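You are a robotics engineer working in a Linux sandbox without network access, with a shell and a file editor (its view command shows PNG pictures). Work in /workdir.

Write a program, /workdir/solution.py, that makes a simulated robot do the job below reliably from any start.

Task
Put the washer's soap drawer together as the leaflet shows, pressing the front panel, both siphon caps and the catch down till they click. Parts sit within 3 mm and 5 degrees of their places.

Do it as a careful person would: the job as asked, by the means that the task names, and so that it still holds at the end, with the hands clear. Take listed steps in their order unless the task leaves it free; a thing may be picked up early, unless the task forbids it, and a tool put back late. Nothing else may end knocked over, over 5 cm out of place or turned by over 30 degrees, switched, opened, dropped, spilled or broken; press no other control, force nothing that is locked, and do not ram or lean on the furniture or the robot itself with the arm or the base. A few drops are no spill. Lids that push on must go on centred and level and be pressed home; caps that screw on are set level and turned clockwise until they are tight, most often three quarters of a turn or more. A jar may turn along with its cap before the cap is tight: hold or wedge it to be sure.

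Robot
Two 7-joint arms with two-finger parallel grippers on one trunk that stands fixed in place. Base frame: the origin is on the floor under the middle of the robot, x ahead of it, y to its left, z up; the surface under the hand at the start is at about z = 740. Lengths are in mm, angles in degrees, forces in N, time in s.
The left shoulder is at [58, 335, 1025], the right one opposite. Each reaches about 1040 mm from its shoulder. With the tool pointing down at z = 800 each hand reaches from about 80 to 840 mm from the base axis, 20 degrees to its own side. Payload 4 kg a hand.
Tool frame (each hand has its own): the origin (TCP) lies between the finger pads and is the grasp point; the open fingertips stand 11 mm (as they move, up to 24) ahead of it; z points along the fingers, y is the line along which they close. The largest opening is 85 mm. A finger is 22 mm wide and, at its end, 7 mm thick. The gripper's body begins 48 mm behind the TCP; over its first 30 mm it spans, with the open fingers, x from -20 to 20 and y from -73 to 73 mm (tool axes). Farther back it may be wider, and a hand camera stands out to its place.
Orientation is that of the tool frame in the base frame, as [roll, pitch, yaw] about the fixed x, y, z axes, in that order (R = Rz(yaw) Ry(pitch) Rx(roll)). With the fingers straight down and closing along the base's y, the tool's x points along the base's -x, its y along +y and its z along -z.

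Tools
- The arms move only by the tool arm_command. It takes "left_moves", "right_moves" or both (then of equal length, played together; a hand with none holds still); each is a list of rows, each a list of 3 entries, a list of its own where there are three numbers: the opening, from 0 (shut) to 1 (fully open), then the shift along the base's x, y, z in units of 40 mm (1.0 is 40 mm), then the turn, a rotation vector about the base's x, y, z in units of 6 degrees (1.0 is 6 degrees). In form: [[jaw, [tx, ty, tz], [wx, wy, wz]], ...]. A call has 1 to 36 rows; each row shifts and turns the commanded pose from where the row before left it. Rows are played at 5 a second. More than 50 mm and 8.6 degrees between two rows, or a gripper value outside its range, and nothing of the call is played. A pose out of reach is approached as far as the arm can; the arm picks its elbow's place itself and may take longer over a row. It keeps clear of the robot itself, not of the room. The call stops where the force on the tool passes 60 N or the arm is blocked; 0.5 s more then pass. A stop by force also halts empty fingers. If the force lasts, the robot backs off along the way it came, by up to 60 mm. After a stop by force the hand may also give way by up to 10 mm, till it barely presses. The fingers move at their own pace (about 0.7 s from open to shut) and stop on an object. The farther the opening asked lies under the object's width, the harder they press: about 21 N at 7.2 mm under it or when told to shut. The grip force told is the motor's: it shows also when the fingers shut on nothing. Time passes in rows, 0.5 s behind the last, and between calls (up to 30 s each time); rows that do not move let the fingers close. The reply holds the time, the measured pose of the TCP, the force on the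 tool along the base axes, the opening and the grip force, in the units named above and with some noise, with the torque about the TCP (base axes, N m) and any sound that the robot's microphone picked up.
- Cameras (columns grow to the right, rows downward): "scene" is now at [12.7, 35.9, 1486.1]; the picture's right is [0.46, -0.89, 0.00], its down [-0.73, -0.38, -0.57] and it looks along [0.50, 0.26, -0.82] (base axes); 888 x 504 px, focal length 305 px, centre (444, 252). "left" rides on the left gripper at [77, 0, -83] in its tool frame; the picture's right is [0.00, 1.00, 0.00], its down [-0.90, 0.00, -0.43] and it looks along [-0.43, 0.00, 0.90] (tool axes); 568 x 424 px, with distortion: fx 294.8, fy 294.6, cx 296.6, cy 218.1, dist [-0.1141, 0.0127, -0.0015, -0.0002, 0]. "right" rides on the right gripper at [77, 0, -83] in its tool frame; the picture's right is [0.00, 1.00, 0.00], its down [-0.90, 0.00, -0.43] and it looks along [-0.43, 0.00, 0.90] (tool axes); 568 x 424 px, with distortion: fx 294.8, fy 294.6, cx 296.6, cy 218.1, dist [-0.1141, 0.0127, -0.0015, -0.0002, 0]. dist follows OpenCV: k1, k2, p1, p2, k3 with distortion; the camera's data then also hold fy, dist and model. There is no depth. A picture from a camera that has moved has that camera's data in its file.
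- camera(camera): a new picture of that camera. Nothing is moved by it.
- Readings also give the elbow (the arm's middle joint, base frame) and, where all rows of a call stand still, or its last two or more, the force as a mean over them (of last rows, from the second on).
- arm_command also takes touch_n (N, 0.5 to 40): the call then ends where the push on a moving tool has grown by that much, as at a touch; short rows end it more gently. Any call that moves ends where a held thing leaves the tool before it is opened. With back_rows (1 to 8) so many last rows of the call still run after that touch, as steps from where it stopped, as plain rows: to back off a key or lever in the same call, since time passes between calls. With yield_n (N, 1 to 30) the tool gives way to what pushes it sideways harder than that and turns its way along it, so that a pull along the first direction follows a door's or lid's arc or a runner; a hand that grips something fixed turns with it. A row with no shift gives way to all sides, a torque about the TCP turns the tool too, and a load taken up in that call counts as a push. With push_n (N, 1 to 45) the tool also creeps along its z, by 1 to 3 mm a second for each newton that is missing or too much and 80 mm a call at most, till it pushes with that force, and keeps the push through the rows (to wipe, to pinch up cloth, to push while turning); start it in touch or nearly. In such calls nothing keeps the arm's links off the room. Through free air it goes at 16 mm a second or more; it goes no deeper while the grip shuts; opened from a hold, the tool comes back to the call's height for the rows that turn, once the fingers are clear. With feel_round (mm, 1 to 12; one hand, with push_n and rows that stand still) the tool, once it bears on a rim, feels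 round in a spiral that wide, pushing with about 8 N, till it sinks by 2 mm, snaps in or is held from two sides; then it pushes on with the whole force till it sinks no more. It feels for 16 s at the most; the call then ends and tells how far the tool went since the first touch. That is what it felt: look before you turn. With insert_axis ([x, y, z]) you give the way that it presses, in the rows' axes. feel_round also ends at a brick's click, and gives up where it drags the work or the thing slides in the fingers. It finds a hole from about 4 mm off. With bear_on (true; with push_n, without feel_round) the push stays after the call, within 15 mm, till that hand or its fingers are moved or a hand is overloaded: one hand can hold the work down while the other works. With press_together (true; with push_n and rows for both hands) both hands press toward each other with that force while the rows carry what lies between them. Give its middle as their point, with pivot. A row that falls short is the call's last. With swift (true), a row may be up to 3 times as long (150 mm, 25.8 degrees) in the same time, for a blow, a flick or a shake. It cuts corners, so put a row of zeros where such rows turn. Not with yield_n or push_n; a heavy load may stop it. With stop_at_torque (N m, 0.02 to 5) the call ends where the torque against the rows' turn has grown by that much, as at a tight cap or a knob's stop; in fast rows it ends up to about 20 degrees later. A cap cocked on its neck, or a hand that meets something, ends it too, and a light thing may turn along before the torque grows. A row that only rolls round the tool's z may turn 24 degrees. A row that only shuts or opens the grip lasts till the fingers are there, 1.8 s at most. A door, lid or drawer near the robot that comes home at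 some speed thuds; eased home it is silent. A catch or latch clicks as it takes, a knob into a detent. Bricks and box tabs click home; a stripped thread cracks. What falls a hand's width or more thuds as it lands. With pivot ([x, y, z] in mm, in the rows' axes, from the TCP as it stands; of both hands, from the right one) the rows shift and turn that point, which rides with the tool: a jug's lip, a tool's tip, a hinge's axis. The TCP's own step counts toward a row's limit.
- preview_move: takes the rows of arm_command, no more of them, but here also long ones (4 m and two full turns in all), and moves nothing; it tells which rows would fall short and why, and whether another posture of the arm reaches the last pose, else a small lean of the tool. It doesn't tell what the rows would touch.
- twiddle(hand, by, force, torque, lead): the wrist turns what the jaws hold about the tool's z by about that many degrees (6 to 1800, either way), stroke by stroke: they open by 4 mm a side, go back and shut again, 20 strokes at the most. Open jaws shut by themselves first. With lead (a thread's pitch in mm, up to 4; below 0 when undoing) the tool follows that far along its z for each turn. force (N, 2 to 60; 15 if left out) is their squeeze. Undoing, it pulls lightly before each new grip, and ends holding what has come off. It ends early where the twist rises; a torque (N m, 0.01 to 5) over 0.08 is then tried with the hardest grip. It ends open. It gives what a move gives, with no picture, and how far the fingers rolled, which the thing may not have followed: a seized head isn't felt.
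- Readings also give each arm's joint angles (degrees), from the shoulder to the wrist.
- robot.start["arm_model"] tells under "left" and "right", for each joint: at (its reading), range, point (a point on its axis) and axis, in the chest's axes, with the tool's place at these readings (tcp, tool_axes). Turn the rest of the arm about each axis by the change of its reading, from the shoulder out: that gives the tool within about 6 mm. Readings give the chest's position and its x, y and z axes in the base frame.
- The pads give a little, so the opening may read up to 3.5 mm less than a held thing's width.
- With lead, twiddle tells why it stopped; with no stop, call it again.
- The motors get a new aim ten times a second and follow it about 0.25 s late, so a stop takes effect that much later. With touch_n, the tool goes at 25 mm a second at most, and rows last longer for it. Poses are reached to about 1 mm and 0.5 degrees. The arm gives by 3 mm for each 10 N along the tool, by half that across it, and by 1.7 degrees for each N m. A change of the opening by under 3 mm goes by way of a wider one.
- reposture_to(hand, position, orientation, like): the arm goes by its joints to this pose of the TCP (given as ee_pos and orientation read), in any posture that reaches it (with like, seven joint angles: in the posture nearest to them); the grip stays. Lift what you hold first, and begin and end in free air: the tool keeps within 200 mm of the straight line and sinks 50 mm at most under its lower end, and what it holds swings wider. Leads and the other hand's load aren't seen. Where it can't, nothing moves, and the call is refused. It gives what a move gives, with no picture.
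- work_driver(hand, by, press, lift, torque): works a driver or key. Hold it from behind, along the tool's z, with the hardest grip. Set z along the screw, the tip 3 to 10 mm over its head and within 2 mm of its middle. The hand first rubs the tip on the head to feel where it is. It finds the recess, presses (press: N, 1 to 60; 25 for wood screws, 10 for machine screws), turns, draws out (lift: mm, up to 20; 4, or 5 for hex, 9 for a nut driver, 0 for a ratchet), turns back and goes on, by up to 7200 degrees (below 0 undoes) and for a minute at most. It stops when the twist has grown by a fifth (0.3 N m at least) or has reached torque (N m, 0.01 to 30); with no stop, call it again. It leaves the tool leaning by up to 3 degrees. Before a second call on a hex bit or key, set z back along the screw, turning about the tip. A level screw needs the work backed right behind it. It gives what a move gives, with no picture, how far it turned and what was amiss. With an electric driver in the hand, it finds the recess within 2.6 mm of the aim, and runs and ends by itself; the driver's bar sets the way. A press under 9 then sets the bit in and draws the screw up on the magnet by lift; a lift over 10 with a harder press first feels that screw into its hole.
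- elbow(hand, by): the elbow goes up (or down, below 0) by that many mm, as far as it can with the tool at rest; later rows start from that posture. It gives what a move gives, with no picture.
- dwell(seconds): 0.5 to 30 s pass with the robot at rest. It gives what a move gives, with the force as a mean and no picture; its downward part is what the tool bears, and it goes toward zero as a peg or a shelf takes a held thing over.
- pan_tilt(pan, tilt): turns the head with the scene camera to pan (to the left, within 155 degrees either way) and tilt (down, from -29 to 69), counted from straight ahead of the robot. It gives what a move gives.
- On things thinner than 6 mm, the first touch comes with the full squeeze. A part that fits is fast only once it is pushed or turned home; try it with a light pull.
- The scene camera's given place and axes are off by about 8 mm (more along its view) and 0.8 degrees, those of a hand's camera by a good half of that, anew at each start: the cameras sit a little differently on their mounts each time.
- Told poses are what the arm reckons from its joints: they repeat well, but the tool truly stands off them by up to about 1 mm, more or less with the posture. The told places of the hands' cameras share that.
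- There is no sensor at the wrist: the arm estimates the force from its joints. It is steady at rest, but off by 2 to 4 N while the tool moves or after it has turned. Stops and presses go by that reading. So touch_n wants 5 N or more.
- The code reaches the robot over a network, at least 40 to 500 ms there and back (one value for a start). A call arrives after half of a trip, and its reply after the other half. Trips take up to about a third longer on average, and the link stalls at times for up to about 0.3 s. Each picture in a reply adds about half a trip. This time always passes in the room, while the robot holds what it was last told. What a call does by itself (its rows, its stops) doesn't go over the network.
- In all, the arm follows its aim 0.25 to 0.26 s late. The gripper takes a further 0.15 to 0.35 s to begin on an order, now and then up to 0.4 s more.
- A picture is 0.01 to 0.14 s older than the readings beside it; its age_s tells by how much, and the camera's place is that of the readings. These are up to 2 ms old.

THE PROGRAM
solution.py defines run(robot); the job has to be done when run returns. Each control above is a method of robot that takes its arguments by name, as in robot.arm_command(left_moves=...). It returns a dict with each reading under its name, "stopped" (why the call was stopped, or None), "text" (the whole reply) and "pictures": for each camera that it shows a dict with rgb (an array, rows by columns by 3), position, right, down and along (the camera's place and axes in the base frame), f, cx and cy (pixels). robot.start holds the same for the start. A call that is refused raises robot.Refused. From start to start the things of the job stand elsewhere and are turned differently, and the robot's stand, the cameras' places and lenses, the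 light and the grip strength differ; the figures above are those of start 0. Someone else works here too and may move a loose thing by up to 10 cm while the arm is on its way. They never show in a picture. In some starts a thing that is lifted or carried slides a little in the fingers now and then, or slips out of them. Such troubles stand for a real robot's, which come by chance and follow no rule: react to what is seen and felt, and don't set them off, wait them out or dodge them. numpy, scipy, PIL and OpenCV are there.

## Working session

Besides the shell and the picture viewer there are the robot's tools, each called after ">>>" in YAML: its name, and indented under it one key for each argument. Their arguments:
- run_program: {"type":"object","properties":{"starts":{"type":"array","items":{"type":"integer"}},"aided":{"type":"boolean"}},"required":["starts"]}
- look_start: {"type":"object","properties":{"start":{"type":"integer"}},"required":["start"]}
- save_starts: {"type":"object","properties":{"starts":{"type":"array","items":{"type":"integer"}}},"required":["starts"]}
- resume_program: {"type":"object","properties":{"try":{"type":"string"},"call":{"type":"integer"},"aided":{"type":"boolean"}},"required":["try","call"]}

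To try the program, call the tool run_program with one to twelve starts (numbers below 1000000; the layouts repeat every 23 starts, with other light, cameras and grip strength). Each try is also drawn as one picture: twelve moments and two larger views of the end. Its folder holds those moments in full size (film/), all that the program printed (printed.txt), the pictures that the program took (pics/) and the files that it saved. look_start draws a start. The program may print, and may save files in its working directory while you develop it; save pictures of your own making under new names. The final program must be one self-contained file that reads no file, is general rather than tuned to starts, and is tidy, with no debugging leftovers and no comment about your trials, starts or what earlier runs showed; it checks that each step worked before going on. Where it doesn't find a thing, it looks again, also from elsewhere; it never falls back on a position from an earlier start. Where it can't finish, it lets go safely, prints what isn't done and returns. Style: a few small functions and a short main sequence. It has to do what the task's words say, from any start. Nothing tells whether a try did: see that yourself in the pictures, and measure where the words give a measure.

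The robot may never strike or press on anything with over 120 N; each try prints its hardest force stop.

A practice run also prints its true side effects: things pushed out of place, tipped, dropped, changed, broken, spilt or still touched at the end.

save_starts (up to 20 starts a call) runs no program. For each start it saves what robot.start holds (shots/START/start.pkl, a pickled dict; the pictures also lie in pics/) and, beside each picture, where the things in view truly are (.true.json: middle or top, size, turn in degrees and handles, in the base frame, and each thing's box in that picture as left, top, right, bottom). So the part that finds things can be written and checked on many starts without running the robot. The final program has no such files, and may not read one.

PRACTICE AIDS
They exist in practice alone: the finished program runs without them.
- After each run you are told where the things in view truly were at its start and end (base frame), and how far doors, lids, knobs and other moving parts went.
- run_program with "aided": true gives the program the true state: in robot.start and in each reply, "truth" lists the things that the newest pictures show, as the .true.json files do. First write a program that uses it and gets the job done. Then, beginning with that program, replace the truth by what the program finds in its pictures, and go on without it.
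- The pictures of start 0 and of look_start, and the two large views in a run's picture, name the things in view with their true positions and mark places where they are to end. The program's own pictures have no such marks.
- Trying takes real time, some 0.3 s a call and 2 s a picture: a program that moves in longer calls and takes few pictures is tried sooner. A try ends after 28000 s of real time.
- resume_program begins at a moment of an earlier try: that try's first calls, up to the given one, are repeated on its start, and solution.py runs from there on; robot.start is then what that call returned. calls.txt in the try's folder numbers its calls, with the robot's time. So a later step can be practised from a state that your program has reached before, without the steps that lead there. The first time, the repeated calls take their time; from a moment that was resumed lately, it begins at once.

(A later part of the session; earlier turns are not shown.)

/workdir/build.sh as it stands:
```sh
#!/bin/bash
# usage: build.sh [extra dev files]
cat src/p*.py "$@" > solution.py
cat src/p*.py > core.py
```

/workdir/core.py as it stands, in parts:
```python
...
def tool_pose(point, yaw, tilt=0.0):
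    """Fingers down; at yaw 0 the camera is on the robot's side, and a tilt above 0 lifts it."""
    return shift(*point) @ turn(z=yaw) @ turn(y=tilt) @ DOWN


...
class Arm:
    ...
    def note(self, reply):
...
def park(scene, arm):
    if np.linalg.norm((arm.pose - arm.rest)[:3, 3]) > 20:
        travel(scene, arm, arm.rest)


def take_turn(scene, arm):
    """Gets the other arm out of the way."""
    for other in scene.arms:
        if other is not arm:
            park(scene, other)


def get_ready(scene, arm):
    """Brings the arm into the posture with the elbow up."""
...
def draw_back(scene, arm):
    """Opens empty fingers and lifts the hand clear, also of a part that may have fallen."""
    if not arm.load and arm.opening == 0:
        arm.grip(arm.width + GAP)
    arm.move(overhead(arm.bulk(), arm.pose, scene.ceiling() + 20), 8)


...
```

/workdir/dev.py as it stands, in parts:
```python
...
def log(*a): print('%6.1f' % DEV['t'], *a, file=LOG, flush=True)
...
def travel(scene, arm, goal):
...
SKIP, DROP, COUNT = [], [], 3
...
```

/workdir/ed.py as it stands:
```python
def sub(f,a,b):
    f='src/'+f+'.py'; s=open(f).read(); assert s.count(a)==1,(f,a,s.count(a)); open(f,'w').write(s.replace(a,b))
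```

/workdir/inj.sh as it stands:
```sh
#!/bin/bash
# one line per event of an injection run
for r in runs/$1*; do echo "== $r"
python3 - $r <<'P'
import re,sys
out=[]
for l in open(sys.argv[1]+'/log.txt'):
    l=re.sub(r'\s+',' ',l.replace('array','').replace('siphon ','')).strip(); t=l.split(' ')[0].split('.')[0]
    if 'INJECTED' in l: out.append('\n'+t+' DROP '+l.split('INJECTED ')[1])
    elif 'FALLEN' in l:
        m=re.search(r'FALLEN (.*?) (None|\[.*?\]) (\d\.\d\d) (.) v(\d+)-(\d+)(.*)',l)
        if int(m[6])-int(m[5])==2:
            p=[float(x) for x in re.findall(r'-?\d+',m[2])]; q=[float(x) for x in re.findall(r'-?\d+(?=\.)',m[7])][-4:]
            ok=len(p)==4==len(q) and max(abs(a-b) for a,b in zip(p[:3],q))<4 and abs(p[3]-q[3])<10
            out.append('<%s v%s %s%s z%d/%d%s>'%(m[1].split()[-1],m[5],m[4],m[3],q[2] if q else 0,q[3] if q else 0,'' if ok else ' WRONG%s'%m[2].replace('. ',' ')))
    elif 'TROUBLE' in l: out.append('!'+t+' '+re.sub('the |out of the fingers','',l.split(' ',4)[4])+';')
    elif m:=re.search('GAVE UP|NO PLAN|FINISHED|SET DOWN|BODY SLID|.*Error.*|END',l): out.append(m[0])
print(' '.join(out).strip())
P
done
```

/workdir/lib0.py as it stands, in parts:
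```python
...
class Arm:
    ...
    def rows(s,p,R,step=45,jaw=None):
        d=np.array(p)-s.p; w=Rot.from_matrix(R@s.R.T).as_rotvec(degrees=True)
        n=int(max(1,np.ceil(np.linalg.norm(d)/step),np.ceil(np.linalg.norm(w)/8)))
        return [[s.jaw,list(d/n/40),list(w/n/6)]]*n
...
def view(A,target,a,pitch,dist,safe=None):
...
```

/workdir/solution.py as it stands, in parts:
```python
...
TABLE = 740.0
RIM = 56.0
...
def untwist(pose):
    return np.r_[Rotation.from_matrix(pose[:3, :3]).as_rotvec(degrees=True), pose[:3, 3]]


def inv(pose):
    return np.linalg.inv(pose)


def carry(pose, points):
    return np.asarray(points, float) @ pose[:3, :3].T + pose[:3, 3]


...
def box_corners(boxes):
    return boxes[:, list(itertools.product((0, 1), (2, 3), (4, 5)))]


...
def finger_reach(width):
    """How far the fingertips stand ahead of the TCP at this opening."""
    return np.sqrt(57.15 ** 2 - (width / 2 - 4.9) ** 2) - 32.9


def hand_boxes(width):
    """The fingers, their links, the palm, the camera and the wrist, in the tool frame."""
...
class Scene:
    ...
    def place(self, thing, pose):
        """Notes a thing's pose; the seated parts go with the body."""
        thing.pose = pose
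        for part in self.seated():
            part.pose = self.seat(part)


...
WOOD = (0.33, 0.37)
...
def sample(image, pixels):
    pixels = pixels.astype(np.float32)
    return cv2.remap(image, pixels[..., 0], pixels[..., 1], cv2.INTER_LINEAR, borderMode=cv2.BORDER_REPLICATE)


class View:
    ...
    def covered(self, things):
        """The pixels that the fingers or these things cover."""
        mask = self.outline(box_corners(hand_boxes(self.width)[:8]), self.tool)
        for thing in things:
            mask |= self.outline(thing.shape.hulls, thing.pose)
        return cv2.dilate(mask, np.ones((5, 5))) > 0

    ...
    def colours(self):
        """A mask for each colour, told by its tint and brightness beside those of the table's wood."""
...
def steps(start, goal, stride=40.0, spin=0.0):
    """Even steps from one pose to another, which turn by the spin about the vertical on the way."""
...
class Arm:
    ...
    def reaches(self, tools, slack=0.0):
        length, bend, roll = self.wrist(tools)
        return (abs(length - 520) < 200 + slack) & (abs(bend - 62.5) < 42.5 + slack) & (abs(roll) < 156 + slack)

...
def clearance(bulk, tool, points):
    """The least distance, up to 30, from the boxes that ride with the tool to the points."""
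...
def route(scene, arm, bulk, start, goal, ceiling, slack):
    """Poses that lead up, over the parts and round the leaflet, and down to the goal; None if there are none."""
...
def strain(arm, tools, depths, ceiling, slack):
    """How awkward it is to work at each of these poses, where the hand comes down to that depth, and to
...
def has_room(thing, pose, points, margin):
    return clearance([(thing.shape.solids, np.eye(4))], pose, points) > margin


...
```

>>> run_program:
  starts: [1,19,5,12]
  aided: true

```text
start 1: the program ran to its end; ended at 541 s after 217 calls; force stops 0; side effects: none; picture: runs/039_start1/film.png
truly, at the start (base frame, mm): soap drawer body middle [697.0, 112.0, 771.0], turned 170.0 degrees; blue grille middle [526.0, 209.0, 753.0], turned 161.0 degrees; yellow grille middle [521.0, -55.0, 753.0], turned -30.0 degrees; tablet sieve middle [523.0, -166.0, 762.0], turned 107.0 degrees; liquid gate middle [672.0, -154.0, 781.0], turned -100.0 degrees; powder comb middle [712.0, -160.0, 781.0], turned -100.0 degrees; blue siphon cap middle [769.0, 295.0, 758.0], turned -82.0 degrees; yellow siphon cap middle [817.0, -41.0, 758.0], turned -80.0 degrees; release catch middle [633.0, 265.0, 751.0], turned 103.0 degrees; drawer front panel middle [653.0, 405.0, 773.0], turned -39.0 degrees; small pine holder middle [692.0, -157.0, 753.0], turned -10.0 degrees
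truly, at the end (base frame, mm): soap drawer body middle [697.0, 112.0, 771.0], turned 170.0 degrees; blue grille middle [526.0, 209.0, 753.0], turned 161.0 degrees; yellow grille middle [521.0, -55.0, 753.0], turned -30.0 degrees; tablet sieve middle [523.0, -166.0, 762.0], turned 107.0 degrees; liquid gate middle [757.0, 131.0, 779.0], turned 170.0 degrees; powder comb middle [740.0, 38.0, 779.0], turned -10.0 degrees; blue siphon cap middle [769.0, 295.0, 758.0], turned -82.0 degrees; yellow siphon cap middle [817.0, -41.0, 758.0], turned -80.0 degrees; release catch middle [633.0, 265.0, 751.0], turned 103.0 degrees; drawer front panel middle [653.0, 405.0, 773.0], turned -39.0 degrees
Looking again: laid down
Looking again: laid down

start 19: the program ran to its end; ended at 482 s after 200 calls; force stops 0; side effects: none; picture: runs/039_start19/film.png
truly, at the start (base frame, mm): soap drawer body middle [693.0, 129.0, 771.0], turned 171.0 degrees; blue grille middle [534.0, 246.0, 753.0], turned 10.0 degrees; yellow grille middle [491.0, 50.0, 753.0], turned -150.0 degrees; tablet sieve middle [596.0, -95.0, 762.0], turned -95.0 degrees; liquid gate middle [753.0, -143.0, 781.0], turned -117.0 degrees; powder comb middle [789.0, -161.0, 781.0], turned -117.0 degrees; blue siphon cap middle [690.0, 290.0, 758.0], turned -62.0 degrees; yellow siphon cap middle [722.0, -21.0, 758.0], turned -96.0 degrees; release catch middle [438.0, 263.0, 751.0], turned -31.0 degrees; drawer front panel middle [648.0, 427.0, 773.0], turned 4.0 degrees
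truly, at the end (base frame, mm): soap drawer body middle [693.0, 132.0, 771.0], turned 171.0 degrees; blue grille middle [534.0, 246.0, 753.0], turned 10.0 degrees; yellow grille middle [491.0, 50.0, 753.0], turned -150.0 degrees; tablet sieve middle [596.0, -95.0, 762.0], turned -95.0 degrees; liquid gate middle [753.0, 153.0, 779.0], turned -10.0 degrees; powder comb middle [736.0, 58.0, 779.0], turned -9.0 degrees; blue siphon cap middle [690.0, 290.0, 758.0], turned -62.0 degrees; yellow siphon cap middle [722.0, -21.0, 758.0], turned -96.0 degrees; release catch middle [438.0, 263.0, 751.0], turned -31.0 degrees; drawer front panel middle [648.0, 427.0, 773.0], turned 4.0 degrees
Looking again: laid down
Looking again: laid down

start 5: the program ran to its end; ended at 672 s after 283 calls; force stops 0; side effects: none; picture: runs/039_start5/film.png
truly, at the start (base frame, mm): soap drawer body middle [679.0, 108.0, 771.0], turned -91.0 degrees; blue grille middle [831.0, 289.0, 753.0], turned -177.0 degrees; yellow grille middle [503.0, 84.0, 753.0], turned 8.0 degrees; tablet sieve middle [631.0, -312.0, 762.0], turned 143.0 degrees; liquid gate middle [756.0, -173.0, 781.0], turned -105.0 degrees; powder comb middle [795.0, -184.0, 781.0], turned -105.0 degrees; blue siphon cap middle [723.0, 256.0, 758.0], turned -81.0 degrees; yellow siphon cap middle [826.0, 78.0, 758.0], turned -6.0 degrees; release catch middle [604.0, 304.0, 751.0], turned 81.0 degrees; drawer front panel middle [592.0, 381.0, 773.0], turned 10.0 degrees; small pine holder middle [775.0, -178.0, 753.0], turned -15.0 degrees
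truly, at the end (base frame, mm): soap drawer body middle [681.0, 119.0, 771.0], turned -94.0 degrees; blue grille middle [831.0, 289.0, 753.0], turned -177.0 degrees; yellow grille middle [503.0, 83.0, 753.0], turned 8.0 degrees; tablet sieve middle [631.0, -312.0, 762.0], turned 143.0 degrees; liquid gate middle [655.0, 175.0, 779.0], turned -94.0 degrees; powder comb middle [750.0, 169.0, 779.0], turned -94.0 degrees; blue siphon cap middle [723.0, 256.0, 758.0], turned -81.0 degrees; yellow siphon cap middle [826.0, 78.0, 758.0], turned -6.0 degrees; release catch middle [604.0, 304.0, 751.0], turned 81.0 degrees; drawer front panel middle [592.0, 381.0, 773.0], turned 10.0 degrees
Looking again: laid down
Looking again: the powder comb slipped out of the fingers
Looking again: laid down
Looking again: the liquid gate is not seen in its place

start 12: the program ran to its end; ended at 464 s after 203 calls; force stops 0; side effects: none; picture: runs/039_start12/film.png
truly, at the start (base frame, mm): soap drawer body middle [687.0, -17.0, 771.0], turned 177.0 degrees; blue grille middle [583.0, 166.0, 753.0], turned -169.0 degrees; yellow grille middle [528.0, -281.0, 753.0], turned 168.0 degrees; tablet sieve middle [526.0, -99.0, 762.0], turned -18.0 degrees; liquid gate middle [715.0, -232.0, 781.0], turned -103.0 degrees; powder comb middle [754.0, -241.0, 781.0], turned -103.0 degrees; blue siphon cap middle [704.0, 172.0, 758.0], turned -86.0 degrees; yellow siphon cap middle [659.0, -192.0, 758.0], turned -109.0 degrees; release catch middle [475.0, 74.0, 751.0], turned 4.0 degrees; drawer front panel middle [601.0, 313.0, 773.0], turned 163.0 degrees; small pine holder middle [734.0, -236.0, 753.0], turned -13.0 degrees
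truly, at the end (base frame, mm): soap drawer body middle [688.0, -15.0, 771.0], turned 177.0 degrees; blue grille middle [583.0, 166.0, 753.0], turned -169.0 degrees; yellow grille middle [528.0, -281.0, 753.0], turned 168.0 degrees; tablet sieve middle [526.0, -99.0, 762.0], turned -18.0 degrees; liquid gate middle [744.0, 12.0, 779.0], turned -3.0 degrees; blue siphon cap middle [704.0, 172.0, 758.0], turned -86.0 degrees; yellow siphon cap middle [659.0, -192.0, 758.0], turned -109.0 degrees; release catch middle [475.0, 74.0, 751.0], turned 3.0 degrees; drawer front panel middle [601.0, 313.0, 773.0], turned 163.0 degrees
Looking again: laid down
Looking again: laid down
```

```bash
cd /workdir && ./inj.sh 039; grep -hE "PLAN|TROUBLE|SLIP" runs/039_start5/log.txt | cut -c1-170; tail -30 runs/039_start5/log.txt | cut -c1-200
```

```text
== runs/039_start1
SET DOWN 
112 DROP powder comb laid !112 laid down; <comb v19 F0.80 z742/90> SET DOWN SET DOWN 
307 DROP liquid gate laid !307 laid down; <gate v44 F0.75 z742/90> SET DOWN SET DOWN END
== runs/039_start12
SET DOWN 
101 DROP powder comb laid !101 laid down; <comb v19 F0.84 z742/90> SET DOWN SET DOWN 
298 DROP liquid gate laid !298 laid down; <gate v44 F0.87 z742/90> SET DOWN END
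== runs/039_start19
SET DOWN 
117 DROP powder comb laid !117 laid down; <comb v19 F0.74 z742/90> SET DOWN SET DOWN 
312 DROP liquid gate laid !312 laid down; <gate v44 F0.80 z742/90> SET DOWN END
== runs/039_start5
SET DOWN 
103 DROP powder comb laid !103 laid down; <comb v19 F0.79 z742/90> !189 powder comb slipped ; <comb v32 F0.78 z742/90> SET DOWN SET DOWN 
415 DROP liquid gate laid !415 laid down; <gate v57 P0.72 z742/90> SET DOWN !581 liquid gate is not seen in its place; <gate v86 P0.80 z779/0> FINISHED END
  59.8 PLAN powder comb pick right w26 cost 46 tilts 40 40 seat cpu 1
  86.5 PLAN powder comb held right w22 cost 26 tilts 40 40 seat cpu 0
 103.0 TROUBLE in advance laid down
 151.5 PLAN powder comb pick left w50 cost 246 tilts 2 2 [557.6 -27.2 741.8  10.2  90. ] cpu 2
 189.1 SLIP left [502.6 176.8 775.4] from [504.2 176.4 770.4] to [504.2 176.4 796.6] w 12.0
 189.1 TROUBLE in pick_up the powder comb slipped out of the fingers
 268.2 PLAN powder comb pick left w50 cost 246 tilts 2 2 [ 557.6  -27.2  741.8 -169.8   90. ] cpu 2
 303.3 PLAN powder comb held left w47 cost 220 tilts 2 3 [687.8 -27.7 741.8 108.5  90. ] cpu 2
 323.6 PLAN powder comb pick left w26 cost 148 tilts 50 40 seat cpu 1
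 351.3 PLAN powder comb held left w22 cost 20 tilts 50 40 seat cpu 0
 382.0 PLAN liquid gate pick right w26 cost 31 tilts 24 24 seat cpu 0
 398.6 PLAN liquid gate held right w22 cost 18 tilts 24 22 seat cpu 0
 415.6 TROUBLE in advance laid down
 462.7 PLAN liquid gate pick right w50 cost 140 tilts 5 2 [ 768.5 -187.8  767.8 -154.3   90. ] cpu 1
 492.0 PLAN liquid gate held right w47 cost 119 tilts 0 2 [ 768.5 -187.8  767.8 -154.3   90. ] cpu 1
 507.3 PLAN liquid gate pick left w26 cost 49 tilts 50 40 seat cpu 1
 529.7 PLAN liquid gate held left w22 cost 26 tilts 50 48 seat cpu 0
 581.7 TROUBLE in check_seats the liquid gate is not seen in its place
 621.0    fit drawer body v [79] [ 0.1 -0.1 -0.6 -0.2  0.1 -0.3] 0.90
 621.0    fit drawer body v [79] [ 0.2 -0.2 -0.6 -0.3  0.1 -0.3] 0.71
 621.0    fit drawer body v [79] [ 0.1 -0.1 -0.1 -0.2  0.2 -0.3] 0.90
 621.0 find body [681.9 118.2 739.7 -93.6   0.2] edge 437.0
 621.0 leaflet [898.1 162.5 740.  -88.2   0. ]
 621.0 find tablet sieve [ 630.2 -312.3  740.   -37.3    0. ] 0.73 (0.05, 0.2) [78, 79, 80, 81, 82, 83, 84, 85] cpu 2
 621.0 find release catch [603.9 303.5 740.1 -98.7   0. ] 0.81 (0.05, 0.2) [78, 79, 80, 81, 82, 83, 84, 85] cpu 1
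 621.0 FALLEN liquid gate [654. 175. 780.   0.] 0.81 L v78-85 cpu 13 ('true', array([655., 175., 779.,   0.]))
 645.7    > left  | left hand out of reach, approached as far as the arm can: row 20 (row 20: joint 7 at its end (1 is at the shoulder); short by 6.0 mm and 2.0 degrees) F [ 1.8  0.  -0.5]
 645.7    joints left [48.3, 86.0, 124.6, 89.4, 93.8, -113.7, -175.9]
 645.7    off left [-13.4  -3.7  59.2 132.8 -55.4  -8.7] [696.  91. 131.]
 646.7    > left  | left hand out of reach, approached as far as the arm can: row 1 (row 1: joint 6, 7 at its end (1 is at the shoulder); short by 25.0 mm and 6.0 degrees) F [0.4 0.5 0.1]
 646.7    joints left [46.6, 87.9, 127.4, 88.9, 91.1, -117.3, -175.6]
 646.7    off left [  0.2  25.1   1.1 -24.1 -97.7 -26.6] [691.  90.  54.]
 651.2    joints left [37.1, 73.5, 83.9, 37.6, 118.5, -106.7, -115.9]
 651.2 FALLEN liquid gate [654. 175. 778.   0.] 0.80 P v86-88 cpu 7 ('true', array([655., 175., 779.,   0.]))
 651.2 FINISHED ENTERED liquid gate
 651.2 SKIPPED tablet sieve
 651.2 SKIPPED release catch
 660.9    > left  | left hand out of reach, approached as far as the arm can: row 9 (row 9: joint 6, 7 at its end (1 is at the shoulder); short by 3.0 mm and 5.0 degrees) F [ 1.3 -2.7 -0.5]
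 660.9    joints left [30.6, 74.8, 97.2, 32.9, 93.1, -116.7, -175.5]
 660.9    off left [ 10.5  -6.3 120.3  36.    2.8  45.6] [702.  91. 145.]
 663.1    joints left [58.3, 70.2, 103.4, 76.8, 101.2, -92.7, -157.5]
 665.9    joints left [43.4, 64.5, 91.5, 69.6, 98.5, -99.1, -94.0]
 665.9    fit drawer body v [89, 90, 91] [ 0.1 -0.   0.1 -0.4  0.3 -0.5] 0.91
 665.9    fit powder comb v [89, 90, 91] [-0.7 -0.4 -0.3  0.1 -0.4  0.4] 0.64
 665.9    fit liquid gate v [89, 90, 91] [-0.  -0.1 -0.  -0.4 -0.6  0.4] 0.56
 667.5    joints left [43.4, 64.5, 91.5, 69.6, 98.5, -99.1, -94.0]
 671.4    joints left [26.6, 39.6, 96.9, 98.3, 140.8, -87.9, -0.9]
 672.2 END cpu 149
```

View /workdir/runs/039_start12/film.png

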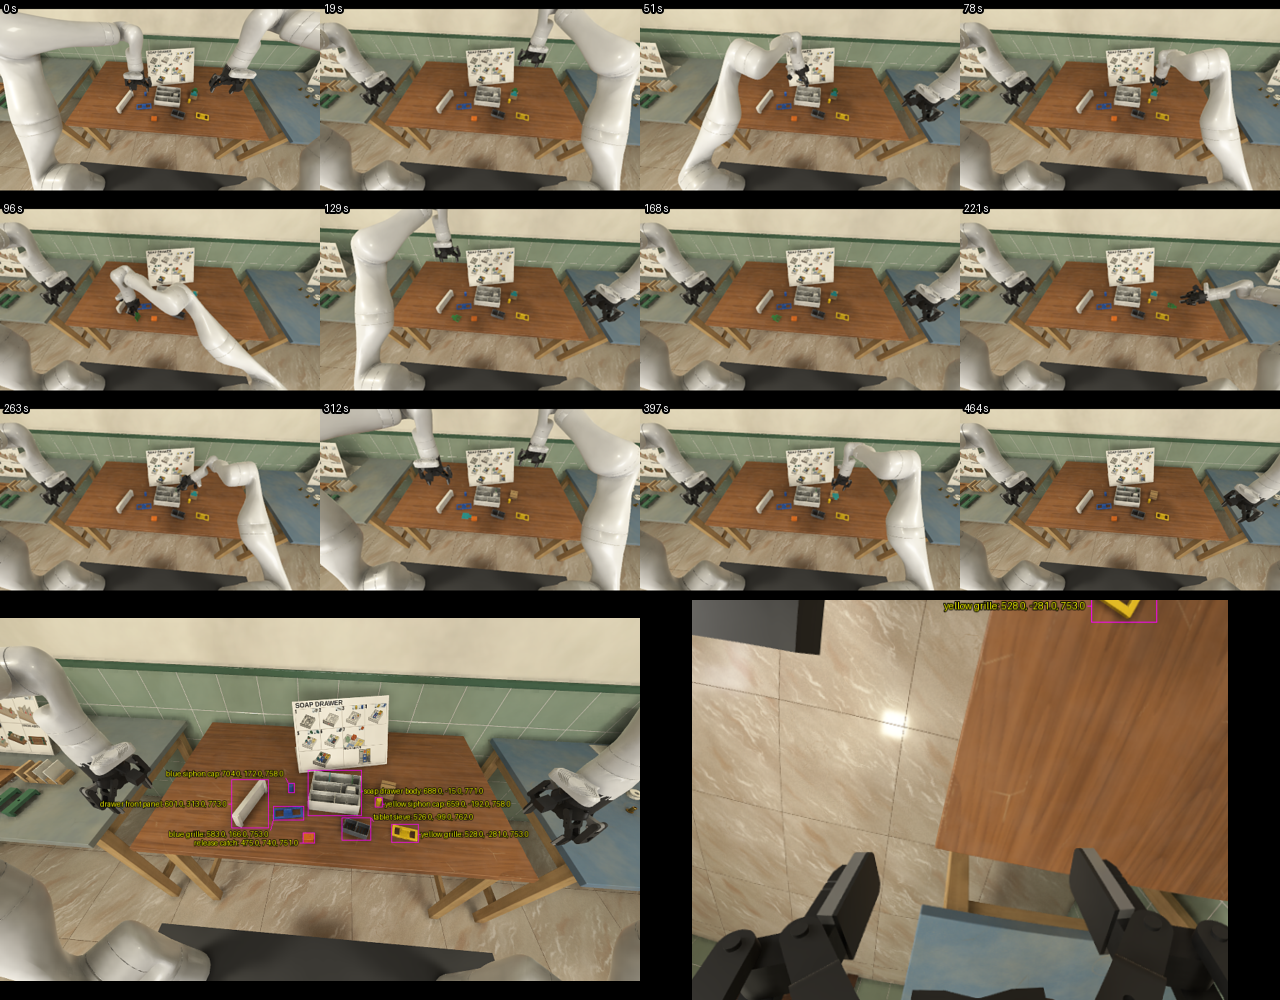

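```bash
cd /workdir && awk '$1>500 && $1<622' runs/039_start5/log.txt | grep -E "joints|reach|PLAN|TROUBLE|lower|touch" | cut -c1-200 | head -60; echo; for r in runs/03[0-9]_*; do n=$(grep -E "joints" $r/log.txt | awk -F'[][,]' '$7<0' | wc -l); [ $n -gt 0 ] && echo $r $n; done
```

```text
 507.3 PLAN liquid gate pick left w26 cost 49 tilts 50 40 seat cpu 1
 529.7 PLAN liquid gate held left w22 cost 26 tilts 50 48 seat cpu 0
 537.9    joints left [62.7, 43.6, 61.1, 119.7, 52.6, -24.9, -82.4]
 539.9    joints left [62.4, 48.2, 61.0, 120.2, 48.6, -27.9, -81.8]
 541.3    joints left [61.8, 48.2, 60.7, 120.5, 48.6, -28.8, -81.4]
 542.7    joints left [62.1, 49.2, 61.2, 120.7, 47.1, -29.7, -80.7]
 545.7    joints left [61.9, 50.1, 60.6, 120.7, 46.2, -29.8, -80.7]
 548.5    joints left [62.1, 52.3, 61.2, 120.8, 45.3, -31.4, -81.2]
 550.3    joints left [62.1, 47.6, 60.6, 120.3, 48.8, -27.6, -81.6]
 552.0    joints left [47.5, 38.6, 40.3, 112.2, 73.6, -12.3, -95.9]
 553.4    joints left [47.5, 39.1, 40.5, 112.1, 73.0, -12.7, -95.6]
 554.8    joints left [47.9, 39.5, 40.9, 112.2, 71.9, -12.7, -95.3]
 557.6    joints left [48.0, 40.7, 41.5, 112.3, 69.9, -14.1, -94.0]
 564.4    joints left [51.0, 48.3, 47.3, 113.6, 58.4, -22.1, -86.6]
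 565.8    joints left [51.0, 48.3, 47.4, 113.6, 58.4, -22.2, -86.6]
 578.1    joints left [51.1, 46.9, 47.2, 113.0, 61.4, -20.5, -88.8]
 579.7    joints left [51.4, 47.1, 47.6, 113.4, 60.1, -21.0, -87.8]
 581.7 TROUBLE in check_seats the liquid gate is not seen in its place
 598.1    joints left [5.8, 41.7, 46.0, 50.5, 151.0, -97.1, -22.0]
 605.3    joints left [15.6, 18.0, 59.7, 98.3, 163.8, -73.0, -27.5]
 617.1    joints right [13.0, 30.1, -17.0, 57.8, 8.8, 89.2, 172.8]

runs/039_start1 7
runs/039_start5 25grep: runs/034_start1/log.txt: No such file or directory
grep: runs/035_start1/log.txt: No such file or directory
grep: runs/036_start1/log.txt: No such file or directory
grep: runs/037_start1/log.txt: No such file or directory
```

```bash
cd /workdir && for s in 1 5; do echo == $s; grep -E "joints|reach|PLAN|TROUBLE|off |SET DOWN" runs/039_start$s/log.txt | awk '$1>290' | cut -c1-150 | head -45; done; grep -n "joints" -B8 -A6 dev.py | head -60
```

```text
== 1
 292.1    joints right [87.9, 61.6, 52.9, 85.7, 45.1, -24.5, -84.8]
 296.8    joints right [89.0, 71.6, 55.8, 86.2, 32.5, -30.2, -80.2]
 301.3    joints right [89.6, 74.2, 56.7, 85.6, 30.5, -30.4, -80.8]
 303.8    joints right [89.6, 74.1, 56.7, 85.7, 30.4, -30.5, -80.6]
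 305.8    joints right [89.0, 67.2, 55.1, 86.4, 37.8, -27.7, -82.1]
 307.1    joints right [88.7, 66.1, 54.5, 86.2, 39.0, -27.0, -82.2]
 307.1 SET DOWN [525.1 378.1 744.  140.4  20. ]
 307.1 TROUBLE in advance laid down
 309.4    joints right [88.7, 66.1, 54.5, 86.2, 39.0, -27.0, -82.2]
 356.7 PLAN liquid gate pick left w50 cost 146 tilts 10 10 [ 694.  -158.7  767.8   50.3   90. ] cpu 1
 394.1 PLAN liquid gate held left w47 cost 203 tilts 10 8 [558.7  60.4 741.8  70.6  90. ] cpu 1
 414.3 SET DOWN [558.7  60.4 741.8  70.6  90. ]
 414.3 PLAN liquid gate pick right w50 cost 134 tilts 2 2 [ 696.6 -168.1  767.8   90.3   90. ] cpu 1
 443.9    off right [ 0.2  0.   0.  -0.3  0.8  3.7] [617.  59. -73.]
 443.9 PLAN liquid gate held right w47 cost 116 tilts 2 1 [ 696.6 -168.1  767.8   90.3   90. ] cpu 1
 464.1 SET DOWN [ 696.6 -168.1  767.8   90.3   90. ]
 464.1 PLAN liquid gate pick right w26 cost 50 tilts 26 64 seat cpu 1
 481.5 PLAN liquid gate held right w22 cost 37 tilts 26 64 seat cpu 0
== 5
 303.3    off left [-0.3 -0.4 -0.  -0.8  0.8  3.5] [488.  45.  12.]
 303.3 PLAN powder comb held left w47 cost 220 tilts 2 3 [687.8 -27.7 741.8 108.5  90. ] cpu 2
 323.6 SET DOWN [687.8 -27.7 741.8 108.5  90. ]
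 323.6 PLAN powder comb pick left w26 cost 148 tilts 50 40 seat cpu 1
 351.3 PLAN powder comb held left w22 cost 20 tilts 50 40 seat cpu 0
 382.0 PLAN liquid gate pick right w26 cost 31 tilts 24 24 seat cpu 0
 391.4    joints right [39.0, 55.5, 44.5, 69.4, -32.3, 45.9, -13.5]
 392.8    joints right [38.7, 55.9, 43.7, 70.2, -32.7, 44.4, -12.6]
 395.1    joints right [38.3, 57.7, 42.4, 71.2, -33.5, 41.6, -12.2]
 396.9    joints right [38.3, 57.6, 42.3, 71.2, -33.5, 41.6, -12.2]
 398.6    joints right [38.6, 55.2, 43.6, 69.4, -31.6, 45.6, -13.3]
 398.6 PLAN liquid gate held right w22 cost 18 tilts 24 22 seat cpu 0
 415.6 SET DOWN [685.2 -60.7 744.  172.7  20. ]
 415.6 TROUBLE in advance laid down
 462.7 PLAN liquid gate pick right w50 cost 140 tilts 5 2 [ 768.5 -187.8  767.8 -154.3   90. ] cpu 1
 492.0    off right [-0.   0.  -0.  -1.3 -0.4  6. ] [705.  78.  52.]
 492.0 PLAN liquid gate held right w47 cost 119 tilts 0 2 [ 768.5 -187.8  767.8 -154.3   90. ] cpu 1
 507.3 SET DOWN [ 768.5 -187.8  767.8 -154.3   90. ]
 507.3 PLAN liquid gate pick left w26 cost 49 tilts 50 40 seat cpu 1
 529.7 PLAN liquid gate held left w22 cost 26 tilts 50 48 seat cpu 0
 537.9    joints left [62.7, 43.6, 61.1, 119.7, 52.6, -24.9, -82.4]
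 539.9    joints left [62.4, 48.2, 61.0, 120.2, 48.6, -27.9, -81.8]
 541.3    joints left [61.8, 48.2, 60.7, 120.5, 48.6, -28.8, -81.4]
 542.7    joints left [62.1, 49.2, 61.2, 120.7, 47.1, -29.7, -80.7]
 545.7    joints left [61.9, 50.1, 60.6, 120.7, 46.2, -29.8, -80.7]
 548.5    joints left [62.1, 52.3, 61.2, 120.8, 45.3, -31.4, -81.2]
 550.3    joints left [62.1, 47.6, 60.6, 120.3, 48.8, -27.6, -81.6]
 552.0    joints left [47.5, 38.6, 40.3, 112.2, 73.6, -12.3, -95.9]
 553.4    joints left [47.5, 39.1, 40.5, 112.1, 73.0, -12.7, -95.6]
 554.8    joints left [47.9, 39.5, 40.9, 112.2, 71.9, -12.7, -95.3]
 557.6    joints left [48.0, 40.7, 41.5, 112.3, 69.9, -14.1, -94.0]
 564.4    joints left [51.0, 48.3, 47.3, 113.6, 58.4, -22.1, -86.6]
 565.8    joints left [51.0, 48.3, 47.4, 113.6, 58.4, -22.2, -86.6]
 578.1    joints left [51.1, 46.9, 47.2, 113.0, 61.4, -20.5, -88.8]
 579.7    joints left [51.4, 47.1, 47.6, 113.4, 60.1, -21.0, -87.8]
 581.7 TROUBLE in check_seats the liquid gate is not seen in its place
 598.1    joints left [5.8, 41.7, 46.0, 50.5, 151.0, -97.1, -22.0]
 605.3    joints left [15.6, 18.0, 59.7, 98.3, 163.8, -73.0, -27.5]
 617.1    joints right [13.0, 30.1, -17.0, 57.8, 8.8, 89.2, 172.8]
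 645.7    > left  | left hand out of reach, approached as far as the arm can: row 20 (row 20: joint 7 at its end (1 is at the shoulder); short by 6.0 
 645.7    joints left [48.3, 86.0, 124.6, 89.4, 93.8, -113.7, -175.9]
 645.7    off left [-13.4  -3.7  59.2 132.8 -55.4  -8.7] [696.  91. 131.]
 646.7    > left  | left hand out of reach, approached as far as the arm can: row 1 (row 1: joint 6, 7 at its end (1 is at the shoulder); short by 25.
 646.7    joints left [46.6, 87.9, 127.4, 88.9, 91.1, -117.3, -175.6]
 646.7    off left [  0.2  25.1   1.1 -24.1 -97.7 -26.6] [691.  90.  54.]
7-DEV = dict(n=0, views=[], scene=None, t=0, quiet=0)
8-def log(*a): print('%6.1f' % DEV['t'], *a, file=LOG, flush=True)
9-_note = Arm.note
10-def _n(self, reply):
11-    r = _note(self, reply); DEV['t'] = reply.get('t', 0); self.q = reply[f'{self.side}_joint angles']; DEV['truth'] = reply.get('truth') or DEV.get('truth')
12-    tx = reply.get('text', '') or ''
13-    extra = [l for l in tx.split('\n') if re.search('sound|heard|click|thud|short|reach', l, re.I)]
14-    if reply.get('stopped') or extra: log('   >', self.side, (reply.get('stopped') or '').replace('the force on the tool changed by as much as was asked; the commanded pose now','TOUCH@').split('@')[0][:130], '|', ' '.join(extra)[:200], 'F', self.force)
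15:    if abs(self.q[6]) > 172 or abs(self.q[5]) > 114 or self.q[2] > 40: log('   joints', self.side, self.q)
16-    return r
17-Arm.note = _n
18-_follow = Arm.follow
19-def _fo(self, poses, **o):
20-    try: r = _follow(self, poses, **o)
21-    except Trouble: log('SLIP', self.side, self.pose[:3, 3], 'from', poses[0][:3, 3], 'to', poses[-1][:3, 3], 'w', self.width); raise
```

```bash
cd /workdir && python - <<'E'
from ed import sub
sub('p4_arms','''        self.force = np.array(reply[f'{self.side}_contact_force'], float)
''','''        self.force = np.array(reply[f'{self.side}_contact_force'], float)
        self.flipped = reply[f'{self.side}_joint angles'][5] < 0
''')
sub('p6_steps','''def overview(scene, thorough):''','''def keep_posture(scene):
    """An empty hand whose wrist has swung over to its other side is brought back into the usual posture."""
    for arm in [arm for arm in scene.arms if arm.flipped and not arm.load]:
        draw_back(scene, arm)
        take_turn(scene, arm)
        park(scene, arm)
        get_ready(scene, arm)


def overview(scene, thorough):''')
sub('p6_steps','''        try:
            if not scene.surveyed:
''','''        try:
            keep_posture(scene)
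            if not scene.surveyed:
''')
E
./build.sh; awk 'length>120 {print FILENAME": "FNR": "$0}' src/*.py
```

```text
src/p3_see.py: 9:          'blue': [(-0.5, -0.62), (-0.15, -0.4)], 'teal': [(-0.9, -0.04), (-0.5, 0.03)], 'green': [(-0.65, 0.65), (-0.3, 0.53)]}
src/p3_see.py: 97:         return masks | {'white': pale & (light > 0.8), 'grey': pale & (light < 1.3), 'orange': masks['orange'] & (light > 0.55),
src/p3_see.py: 235:     grid = np.stack(np.meshgrid(np.arange(250, 1020, cell), np.arange(-460, 500, cell), TABLE + RIM, indexing='ij'), -1)[:, :, 0]
src/p3_see.py: 241:         ridges = np.clip(plan - cv2.medianBlur(plan, 5), 0, 0.15) * clear * sample(np.float32(view.colours['white']), pixels)
src/p3_see.py: 265:     votes = [np.pad(np.float32(1.0 * v.colours['white'] - v.colours['wood'])[1:-1, 1:-1], 1) * ~v.covered(others) for v in views]
src/p4_arms.py: 80:             rows.append([self.opening / 85, ((pose - last)[:3, 3] / 40).tolist(), (untwist(pose @ inv(last))[:3] / 6).tolist()])
src/p5_plan.py: 33:     for upright, by, spin in itertools.product((0, 1), (0, 40, 100, 180, 260), (short, short - np.copysign(360, short))):
src/p5_plan.py: 38:         if arm.reaches(np.array(middle), 6 + slack).all() and all(clearance(bulk, t, leaflet) > 12 - slack for t in middle):
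src/p5_plan.py: 60:     cost = lean / 2 + np.clip([(length - 600) / 30, (abs(roll) - 110) / 15, -arm.sign * tools[:, 1, 3] / 50], 0, None).sum(0)
src/p5_plan.py: 100:     corners = np.array([carry(tool, box_corners(hand_boxes(width)).reshape(-1, 3)) for tool, width in zip(tools, widths)])
src/p5_plan.py: 105:         efforts[i, k] = strain(arm, place @ tools[k], (corners[k] @ place[2, :3]).min(1) + place[2, 3], ceiling, slack[k])
src/p5_plan.py: 122:         return route(scene, arms[k], bulk, first, arms[k].rest if j is None else places[j] @ tools[k], ceiling, slack[k])
src/p6_steps.py: 269:         if goal[0, 3] > scene.edge + 100 and all(has_room(body, pose, loose, margin) for pose in steps(start, goal, 10)):
src/p6_steps.py: 302:     tip = min(carry(tool, [(x, 0, finger_reach(0)) for x in (0, -11, 11)]), key=lambda point: round(point[2] - tool[2, 3]))
```

```bash
cd /workdir && python - <<'E'
from ed import sub
sub('p3_see','''TINTS = {'wood': [WOOD, (0.25, 0.25), (0.35, 0.5), (0.2, 0.38)], 'white': [(0, 0)],
         'orange': [(0.62, 1.1), (0.52, 0.58), (0.47, 0.36), (0.45, 0.78)], 'yellow': [(0.14, 1.3), (0.1, 0.78)],
         'blue': [(-0.5, -0.62), (-0.15, -0.4)], 'teal': [(-0.9, -0.04), (-0.5, 0.03)], 'green': [(-0.65, 0.65), (-0.3, 0.53)]}
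''','''TINTS = {'wood': [WOOD, (0.25, 0.25), (0.35, 0.5), (0.2, 0.38)],
         'white': [(0, 0)],
         'orange': [(0.62, 1.1), (0.52, 0.58), (0.47, 0.36), (0.45, 0.78)],
         'yellow': [(0.14, 1.3), (0.1, 0.78)],
         'blue': [(-0.5, -0.62), (-0.15, -0.4)],
         'teal': [(-0.9, -0.04), (-0.5, 0.03)],
         'green': [(-0.65, 0.65), (-0.3, 0.53)]}
''')
sub('p3_see','''        return masks | {'white': pale & (light > 0.8), 'grey': pale & (light < 1.3), 'orange': masks['orange'] & (light > 0.55),
''','''        return masks | {'white': pale & (light > 0.8), 'grey': pale & (light < 1.3),
                        'orange': masks['orange'] & (light > 0.55),
''')
sub('p3_see','''def rim_pattern(shape, yaw, cell):''','''def plane(xs, ys, z):
    """A level grid of points."""
    return np.stack(np.meshgrid(xs, ys, z, indexing='ij'), -1)[:, :, 0]


def rim_pattern(shape, yaw, cell):''')
sub('p3_see','''    grid = np.stack(np.meshgrid(np.arange(250, 1020, cell), np.arange(-460, 500, cell), TABLE + RIM, indexing='ij'), -1)[:, :, 0]
''','''    grid = plane(np.arange(250, 1020, cell), np.arange(-460, 500, cell), TABLE + RIM)
''')
sub('p3_see','''    grid = np.stack(np.meshgrid(xs, np.arange(-550, 551, 10), TABLE, indexing='ij'), -1)[:, :, 0]
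''','''    grid = plane(xs, np.arange(-550, 551, 10), TABLE)
''')
sub('p3_see','''        plan = sample(light, pixels)
''','''        plan, white = sample(light, pixels), sample(np.float32(view.colours['white']), pixels)
''')
sub('p3_see''',''' * clear * sample(np.float32(view.colours['white']), pixels)
''',''' * clear * white
''')
sub('p3_see','''    votes = [np.pad(np.float32(1.0 * v.colours['white'] - v.colours['wood'])[1:-1, 1:-1], 1) * ~v.covered(others) for v in views]
''','''    votes = [np.pad(np.float32(1.0 * v.colours['white'] - v.colours['wood'])[1:-1, 1:-1], 1) * ~v.covered(others)
             for v in views]
''')
sub('p4_arms','''            rows.append([self.opening / 85, ((pose - last)[:3, 3] / 40).tolist(), (untwist(pose @ inv(last))[:3] / 6).tolist()])
''','''            shifted, turned = (pose - last)[:3, 3], untwist(pose @ inv(last))[:3]
            rows.append([self.opening / 85, (shifted / 40).tolist(), (turned / 6).tolist()])
''')
sub('p5_plan','''    for upright, by, spin in itertools.product((0, 1), (0, 40, 100, 180, 260), (short, short - np.copysign(360, short))):
''','''    spins = short, short - np.copysign(360, short)
    for upright, by, spin in itertools.product((0, 1), (0, 40, 100, 180, 260), spins):
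''')
sub('p5_plan','''        if arm.reaches(np.array(middle), 6 + slack).all() and all(clearance(bulk, t, leaflet) > 12 - slack for t in middle):
''','''        gaps = (clearance(bulk, tool, leaflet) for tool in middle)
        if arm.reaches(np.array(middle), 6 + slack).all() and all(gap > 12 - slack for gap in gaps):
''')
sub('p5_plan','''    cost = lean / 2 + np.clip([(length - 600) / 30, (abs(roll) - 110) / 15, -arm.sign * tools[:, 1, 3] / 50], 0, None).sum(0)
''','''    stretched, rolled, across = (length - 600) / 30, (abs(roll) - 110) / 15, -arm.sign * tools[:, 1, 3] / 50
    cost = lean / 2 + np.clip([stretched, rolled, across], 0, None).sum(0)
''')
sub('p5_plan','''    corners = np.array([carry(tool, box_corners(hand_boxes(width)).reshape(-1, 3)) for tool, width in zip(tools, widths)])
''','''    corners = np.array([carry(tool, box_corners(hand_boxes(width)).reshape(-1, 3)) for *_, width, tool in ways])
''')
sub('p5_plan','''        efforts[i, k] = strain(arm, place @ tools[k], (corners[k] @ place[2, :3]).min(1) + place[2, 3], ceiling, slack[k])
''','''        depths = (corners[k] @ place[2, :3]).min(1) + place[2, 3]
        efforts[i, k] = strain(arm, place @ tools[k], depths, ceiling, slack[k])
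''')
sub('p5_plan','''        return route(scene, arms[k], bulk, first, arms[k].rest if j is None else places[j] @ tools[k], ceiling, slack[k])
''','''        last = arms[k].rest if j is None else places[j] @ tools[k]
        return route(scene, arms[k], bulk, first, last, ceiling, slack[k])
''')
sub('p6_steps','''        if goal[0, 3] > scene.edge + 100 and all(has_room(body, pose, loose, margin) for pose in steps(start, goal, 10)):
''','''        if goal[0, 3] > scene.edge + 100 and all(has_room(body, p, loose, margin) for p in steps(start, goal, 10)):
''')
sub('p6_steps','''    tip = min(carry(tool, [(x, 0, finger_reach(0)) for x in (0, -11, 11)]), key=lambda point: round(point[2] - tool[2, 3]))
''','''    tips = carry(tool, [(x, 0, finger_reach(0)) for x in (0, -11, 11)])
    tip = min(tips, key=lambda point: round(point[2] - tool[2, 3]))
''')
E
./build.sh; awk 'length>120 {print FILENAME": "FNR": "$0}' src/*.py; python -m pyflakes solution.py 2>&1 | head; sed -n 22,200p dev.py | cut -c1-220
```

```text
python3.13: No module named pyflakes
    e = untwist(inv(poses[-1]) @ self.pose)
    if not r['stopped'] and abs(e).max() > 3 and not o: log('   off', self.side, e, np.round(self.wrist(poses[-1])))
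    return r
Arm.follow = _fo
_look = Arm.look
def _l(self):
    v = _look(self); v.n = DEV['n']; DEV['n'] += 1
    DEV['views'].append(dict(side=self.side, tool=v.tool, width=v.width, lens=v.lens, dist=v.distortion, mount=self.mount, cast=self.cast, fits=[], t=DEV['t']))
    cv2.imwrite('v%03d.png' % v.n, np.uint8(v.rgb[:, :, ::-1]))
    return v
Arm.look = _l
_fit = fit
def fit(thing, pose, views, others, leeway, pivot=None):
    p, m = _fit(thing, pose, views, others, leeway, pivot)
    if DEV['quiet']: return p, m
    pv = shift(*carry(pose, thing.shape.middle)) if pivot is None else pivot
    if DEV.get('on'): log('   fit', thing.name, 'v', [v.n for v in views], untwist(inv(pv) @ p @ inv(pose) @ pv), '%.2f' % m)
    for v in views: DEV['views'][v.n]['fits'].append(dict(name=thing.name, start=pose, pose=p, match=m, leeway=leeway, pivot=pivot, others=[(t.name, t.pose) for t in others], mount=v.arm.mount))
    return p, m
def _wrap(name, show, quiet=0):
    f = globals()[name]
    def g(*a, **k):
        DEV['quiet'] += quiet; t0 = time.process_time()
        try: r = f(*a, **k)
        except Trouble as e:
            if not hasattr(e, 'told'): log('TROUBLE in', name, e); e.told = 1
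            raise
        finally: DEV['quiet'] -= quiet
        DEV['cpu'] = time.process_time() - t0
        show(r, *a, **k); return r
    globals()[name] = g
def xyz(p): return None if p is None else np.r_[p[:3, 3], yaw_of(p), lean_of(p)]
def _found(tag):
    def show(r, sc, p, views):
        if DEV['quiet']: return
        if tag == 'FALLEN':
            t = DEV.get('T', {}).get({'front panel': 'drawer front panel'}.get(p.name, p.name))
            log(tag, p.name, None if r.pose is None else np.r_[carry(r.pose, p.shape.middle), lean_of(r.pose)].round(), '%.2f' % r.score, 'FLP'[[FLAT, LEANING, PERCHED].index(r.play)], 'v%d-%d' % (views[0].n, views[-1].n
        else: log(tag, p.name, xyz(r.pose), '%.2f' % r.score, r.play, [v.n for v in views], 'cpu %.0f' % DEV['cpu'])
        for v in views:
            if tag == 'FALLEN': DEV['views'][v.n]['fits'].append(dict(name=p.name, start=r.pose, pose=r.pose, match=r.score, leeway=[], pivot=None, others=[(t.name, t.pose) for t in sc.others(p)], mount=v.arm.mount, edge
    return show
_wrap('calibrate', lambda r, arm, body, *a: log('cal', arm.side, r, untwist(inv(CAMERA) @ arm.mount), xyz(body.pose)))
_wrap('find_standing', _found('find'), 1); _wrap('find_fallen', _found('FALLEN'), 1)
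_wrap('locate_body', lambda r, s, v: log('find body', xyz(s.body.pose), 'edge', s.edge))
_wrap('find_leaflet', lambda r, *a: log('leaflet', xyz(r)))
for _f_ in ('advance', 'insert', 'check_seats'): _wrap(_f_, lambda *a: None)
_wrap('lower', lambda r, s, a, *k: log('  down %.1f' % r, 'F', a.force, 'w', a.width))
_wrap('press_home', lambda r, s, p, a, seat: log('  pressed', p.name, a.clicked))
_wrap('finish_entered', lambda r, s, p: log('FINISHED ENTERED', p.name))
_move = Arm.move
def _mv(self, goal, stride=40.0, **o):
    r = _move(self, goal, stride, **o)
    if stride == 1.5 and len(sys._getframe(1).f_code.co_name) == 10: log('  press', o['touch_n'], 'h %.1f' % ((self.pose - goal)[2, 3] - o['touch_n']), self.force, self.clicked, bool(r['stopped']))
    return r
Arm.move = _mv
_wrap('next_move', lambda r, s, p: log('NO PLAN', p.name) if r is None else log('PLAN', p.name, 'held' if s.holding(p) else 'pick', r.arm.side, 'w%.0f cost %.0f' % (r.width, r.cost), 'tilts %.0f %.0f' % (lean_of(p.pose @
_wrap('set_down', lambda r, s, a, g: log('SET DOWN', xyz(g)))
_wrap('slide_body', lambda r, s, p: log('BODY SLID', xyz(s.body.pose), 'cpu %.0f' % DEV['cpu']))
_wrap('survey', lambda r, *a: DEV.update(on=1))
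_wrap('pick_up', lambda r, s, p, plan: log('  held', plan.arm.width, untwist(inv(plan.hold) @ plan.arm.hold)))
_travel = travel
def travel(scene, arm, goal):
    if arm.load and arm.load.name in DEV.get('drops', {}) and np.linalg.norm((goal - arm.pose)[:2, 3]) > 60:
        f = DEV['drops'].pop(arm.load.name); real = scene.robot
        class Fake:
            def arm_command(s, **k):
                key = f'{arm.side}_moves'; rows = k[key]; d = np.cumsum([np.hypot(*r[1][:2]) for r in rows]); n = max(0, int(np.searchsorted(d, f * d[-1])) - 2)
                rows = rows[:n] + [[min(1, (arm.span + 14) / 85), r[1], r[2]] for r in rows[n:n + 5]]
                r = real.arm_command(**{key: rows}); r['stopped'] = 'the held thing left the tool'; log('INJECTED', arm.load.name, f); return r
        arm.robot = Fake()
        try: return _travel(scene, arm, goal)
        finally: arm.robot = real
    return _travel(scene, arm, goal)
_advance = advance
def advance(scene, part):
    if 'drops' in DEV:
        if DEV.setdefault('tr', Counter())[part.name] >= 5: log('GAVE UP', part.name); raise scene.robot.Refused('gave up')
        if part.name in SKIP:
            log('SKIPPED', part.name); scene.parts.remove(part); DEV.setdefault('skipped', []).append(part)
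            if scene.holding(part): clear_hand(scene, scene.holding(part))
            return
        try: return _advance(scene, part)
        except Trouble: DEV['tr'][part.name] += 1; raise
    return _advance(scene, part)
_others = Scene.others
Scene.others = lambda s, *k: _others(s, *k) + [p for p in DEV.get('skipped', []) if p.pose is not None and p not in k]
SKIP, DROP, COUNT = [], [], 3
_run = run
def run(robot):
    if robot.start.get('truth'):
        rng = np.random.default_rng(int(abs(robot.start['left_ee_pos'][0] * 10 + robot.start['right_ee_pos'][1] * 100)))
        DEV['drops'] = {p.name: round(rng.uniform(*WHERE), 2) for p in rng.permutation([p for p in make_parts() if any(k in p.name for k in DROP)])[:COUNT]}
        cam = robot.camera
        def camera(**k):
            r = cam(**k); T = r.get('truth') or []; DEV.setdefault('T', {}).update(T if isinstance(T, dict) else {t['name']: t for t in T}); return r
        robot.camera = camera
    try: _run(robot)
    except Exception: log(traceback.format_exc()); print(traceback.format_exc()[-250:])
    pickle.dump(DEV['views'], open('views.pkl', 'wb')); log('END cpu', round(time.process_time()))
```

```bash
cd /workdir && cat > inj3.py <<'E'
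# flips each wrist once after the survey (aided runs only)
SKIP = ['front panel', 'yellow siphon cap', 'blue siphon cap', 'yellow grille', 'blue grille', 'tablet sieve', 'powder comb', 'liquid gate']; DROP = []; WHERE = (0, 1)
_adv3 = advance; FL = ['left', 'right']
def advance(scene, part):
    if FL:
        side = FL.pop(); arm = [a for a in scene.arms if a.side == side][0]
        take_turn(scene, arm); travel(scene, arm, tool_pose((470, 250 * arm.sign, 1090), 10 * arm.sign))
        pose = tool_pose((520, 200 * arm.sign, 1060), 10 * arm.sign)
        angles = Rotation.from_matrix(pose[:3, :3]).as_euler('xyz', degrees=True)
        arm.note(scene.robot.reposture_to(hand=side, position=pose[:3, 3].tolist(), orientation=angles.tolist(), like=[15, 18, 60, 98, 163, -73, -27]))
        log('INJECTED flip', side, arm.q, arm.flipped); return
    log('  q', [a.q for a in scene.arms])
    return _adv3(scene, part)
E
./build.sh dev.py inj3.py
```

```text
(no output)
```

>>> run_program:
  starts: [5]
  aided: true

```text
start 5: the program ran to its end; ended at 201 s after 75 calls; force stops 0; side effects: none; picture: runs/040_start5/film.png
truly, at the start (base frame, mm): soap drawer body middle [679.0, 108.0, 771.0], turned -91.0 degrees; blue grille middle [831.0, 289.0, 753.0], turned -177.0 degrees; yellow grille middle [503.0, 84.0, 753.0], turned 8.0 degrees; tablet sieve middle [631.0, -312.0, 762.0], turned 143.0 degrees; liquid gate middle [756.0, -173.0, 781.0], turned -105.0 degrees; powder comb middle [795.0, -184.0, 781.0], turned -105.0 degrees; blue siphon cap middle [723.0, 256.0, 758.0], turned -81.0 degrees; yellow siphon cap middle [826.0, 78.0, 758.0], turned -6.0 degrees; release catch middle [604.0, 304.0, 751.0], turned 81.0 degrees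; drawer front panel middle [592.0, 381.0, 773.0], turned 10.0 degrees; small pine holder middle [775.0, -178.0, 753.0], turned -15.0 degrees
truly, at the end (base frame, mm): soap drawer body middle [680.0, 107.0, 771.0], turned -91.0 degrees; blue grille middle [831.0, 289.0, 753.0], turned -177.0 degrees; yellow grille middle [503.0, 84.0, 753.0], turned 8.0 degrees; tablet sieve middle [631.0, -312.0, 762.0], turned 143.0 degrees; liquid gate middle [756.0, -173.0, 781.0], turned -105.0 degrees; powder comb middle [795.0, -184.0, 781.0], turned -105.0 degrees; blue siphon cap middle [723.0, 256.0, 758.0], turned -81.0 degrees; yellow siphon cap middle [826.0, 78.0, 758.0], turned -6.0 degrees; release catch middle [742.0, 107.0, 797.0], turned -90.0 degrees; drawer front panel middle [592.0, 381.0, 773.0], turned 10.0 degrees
```

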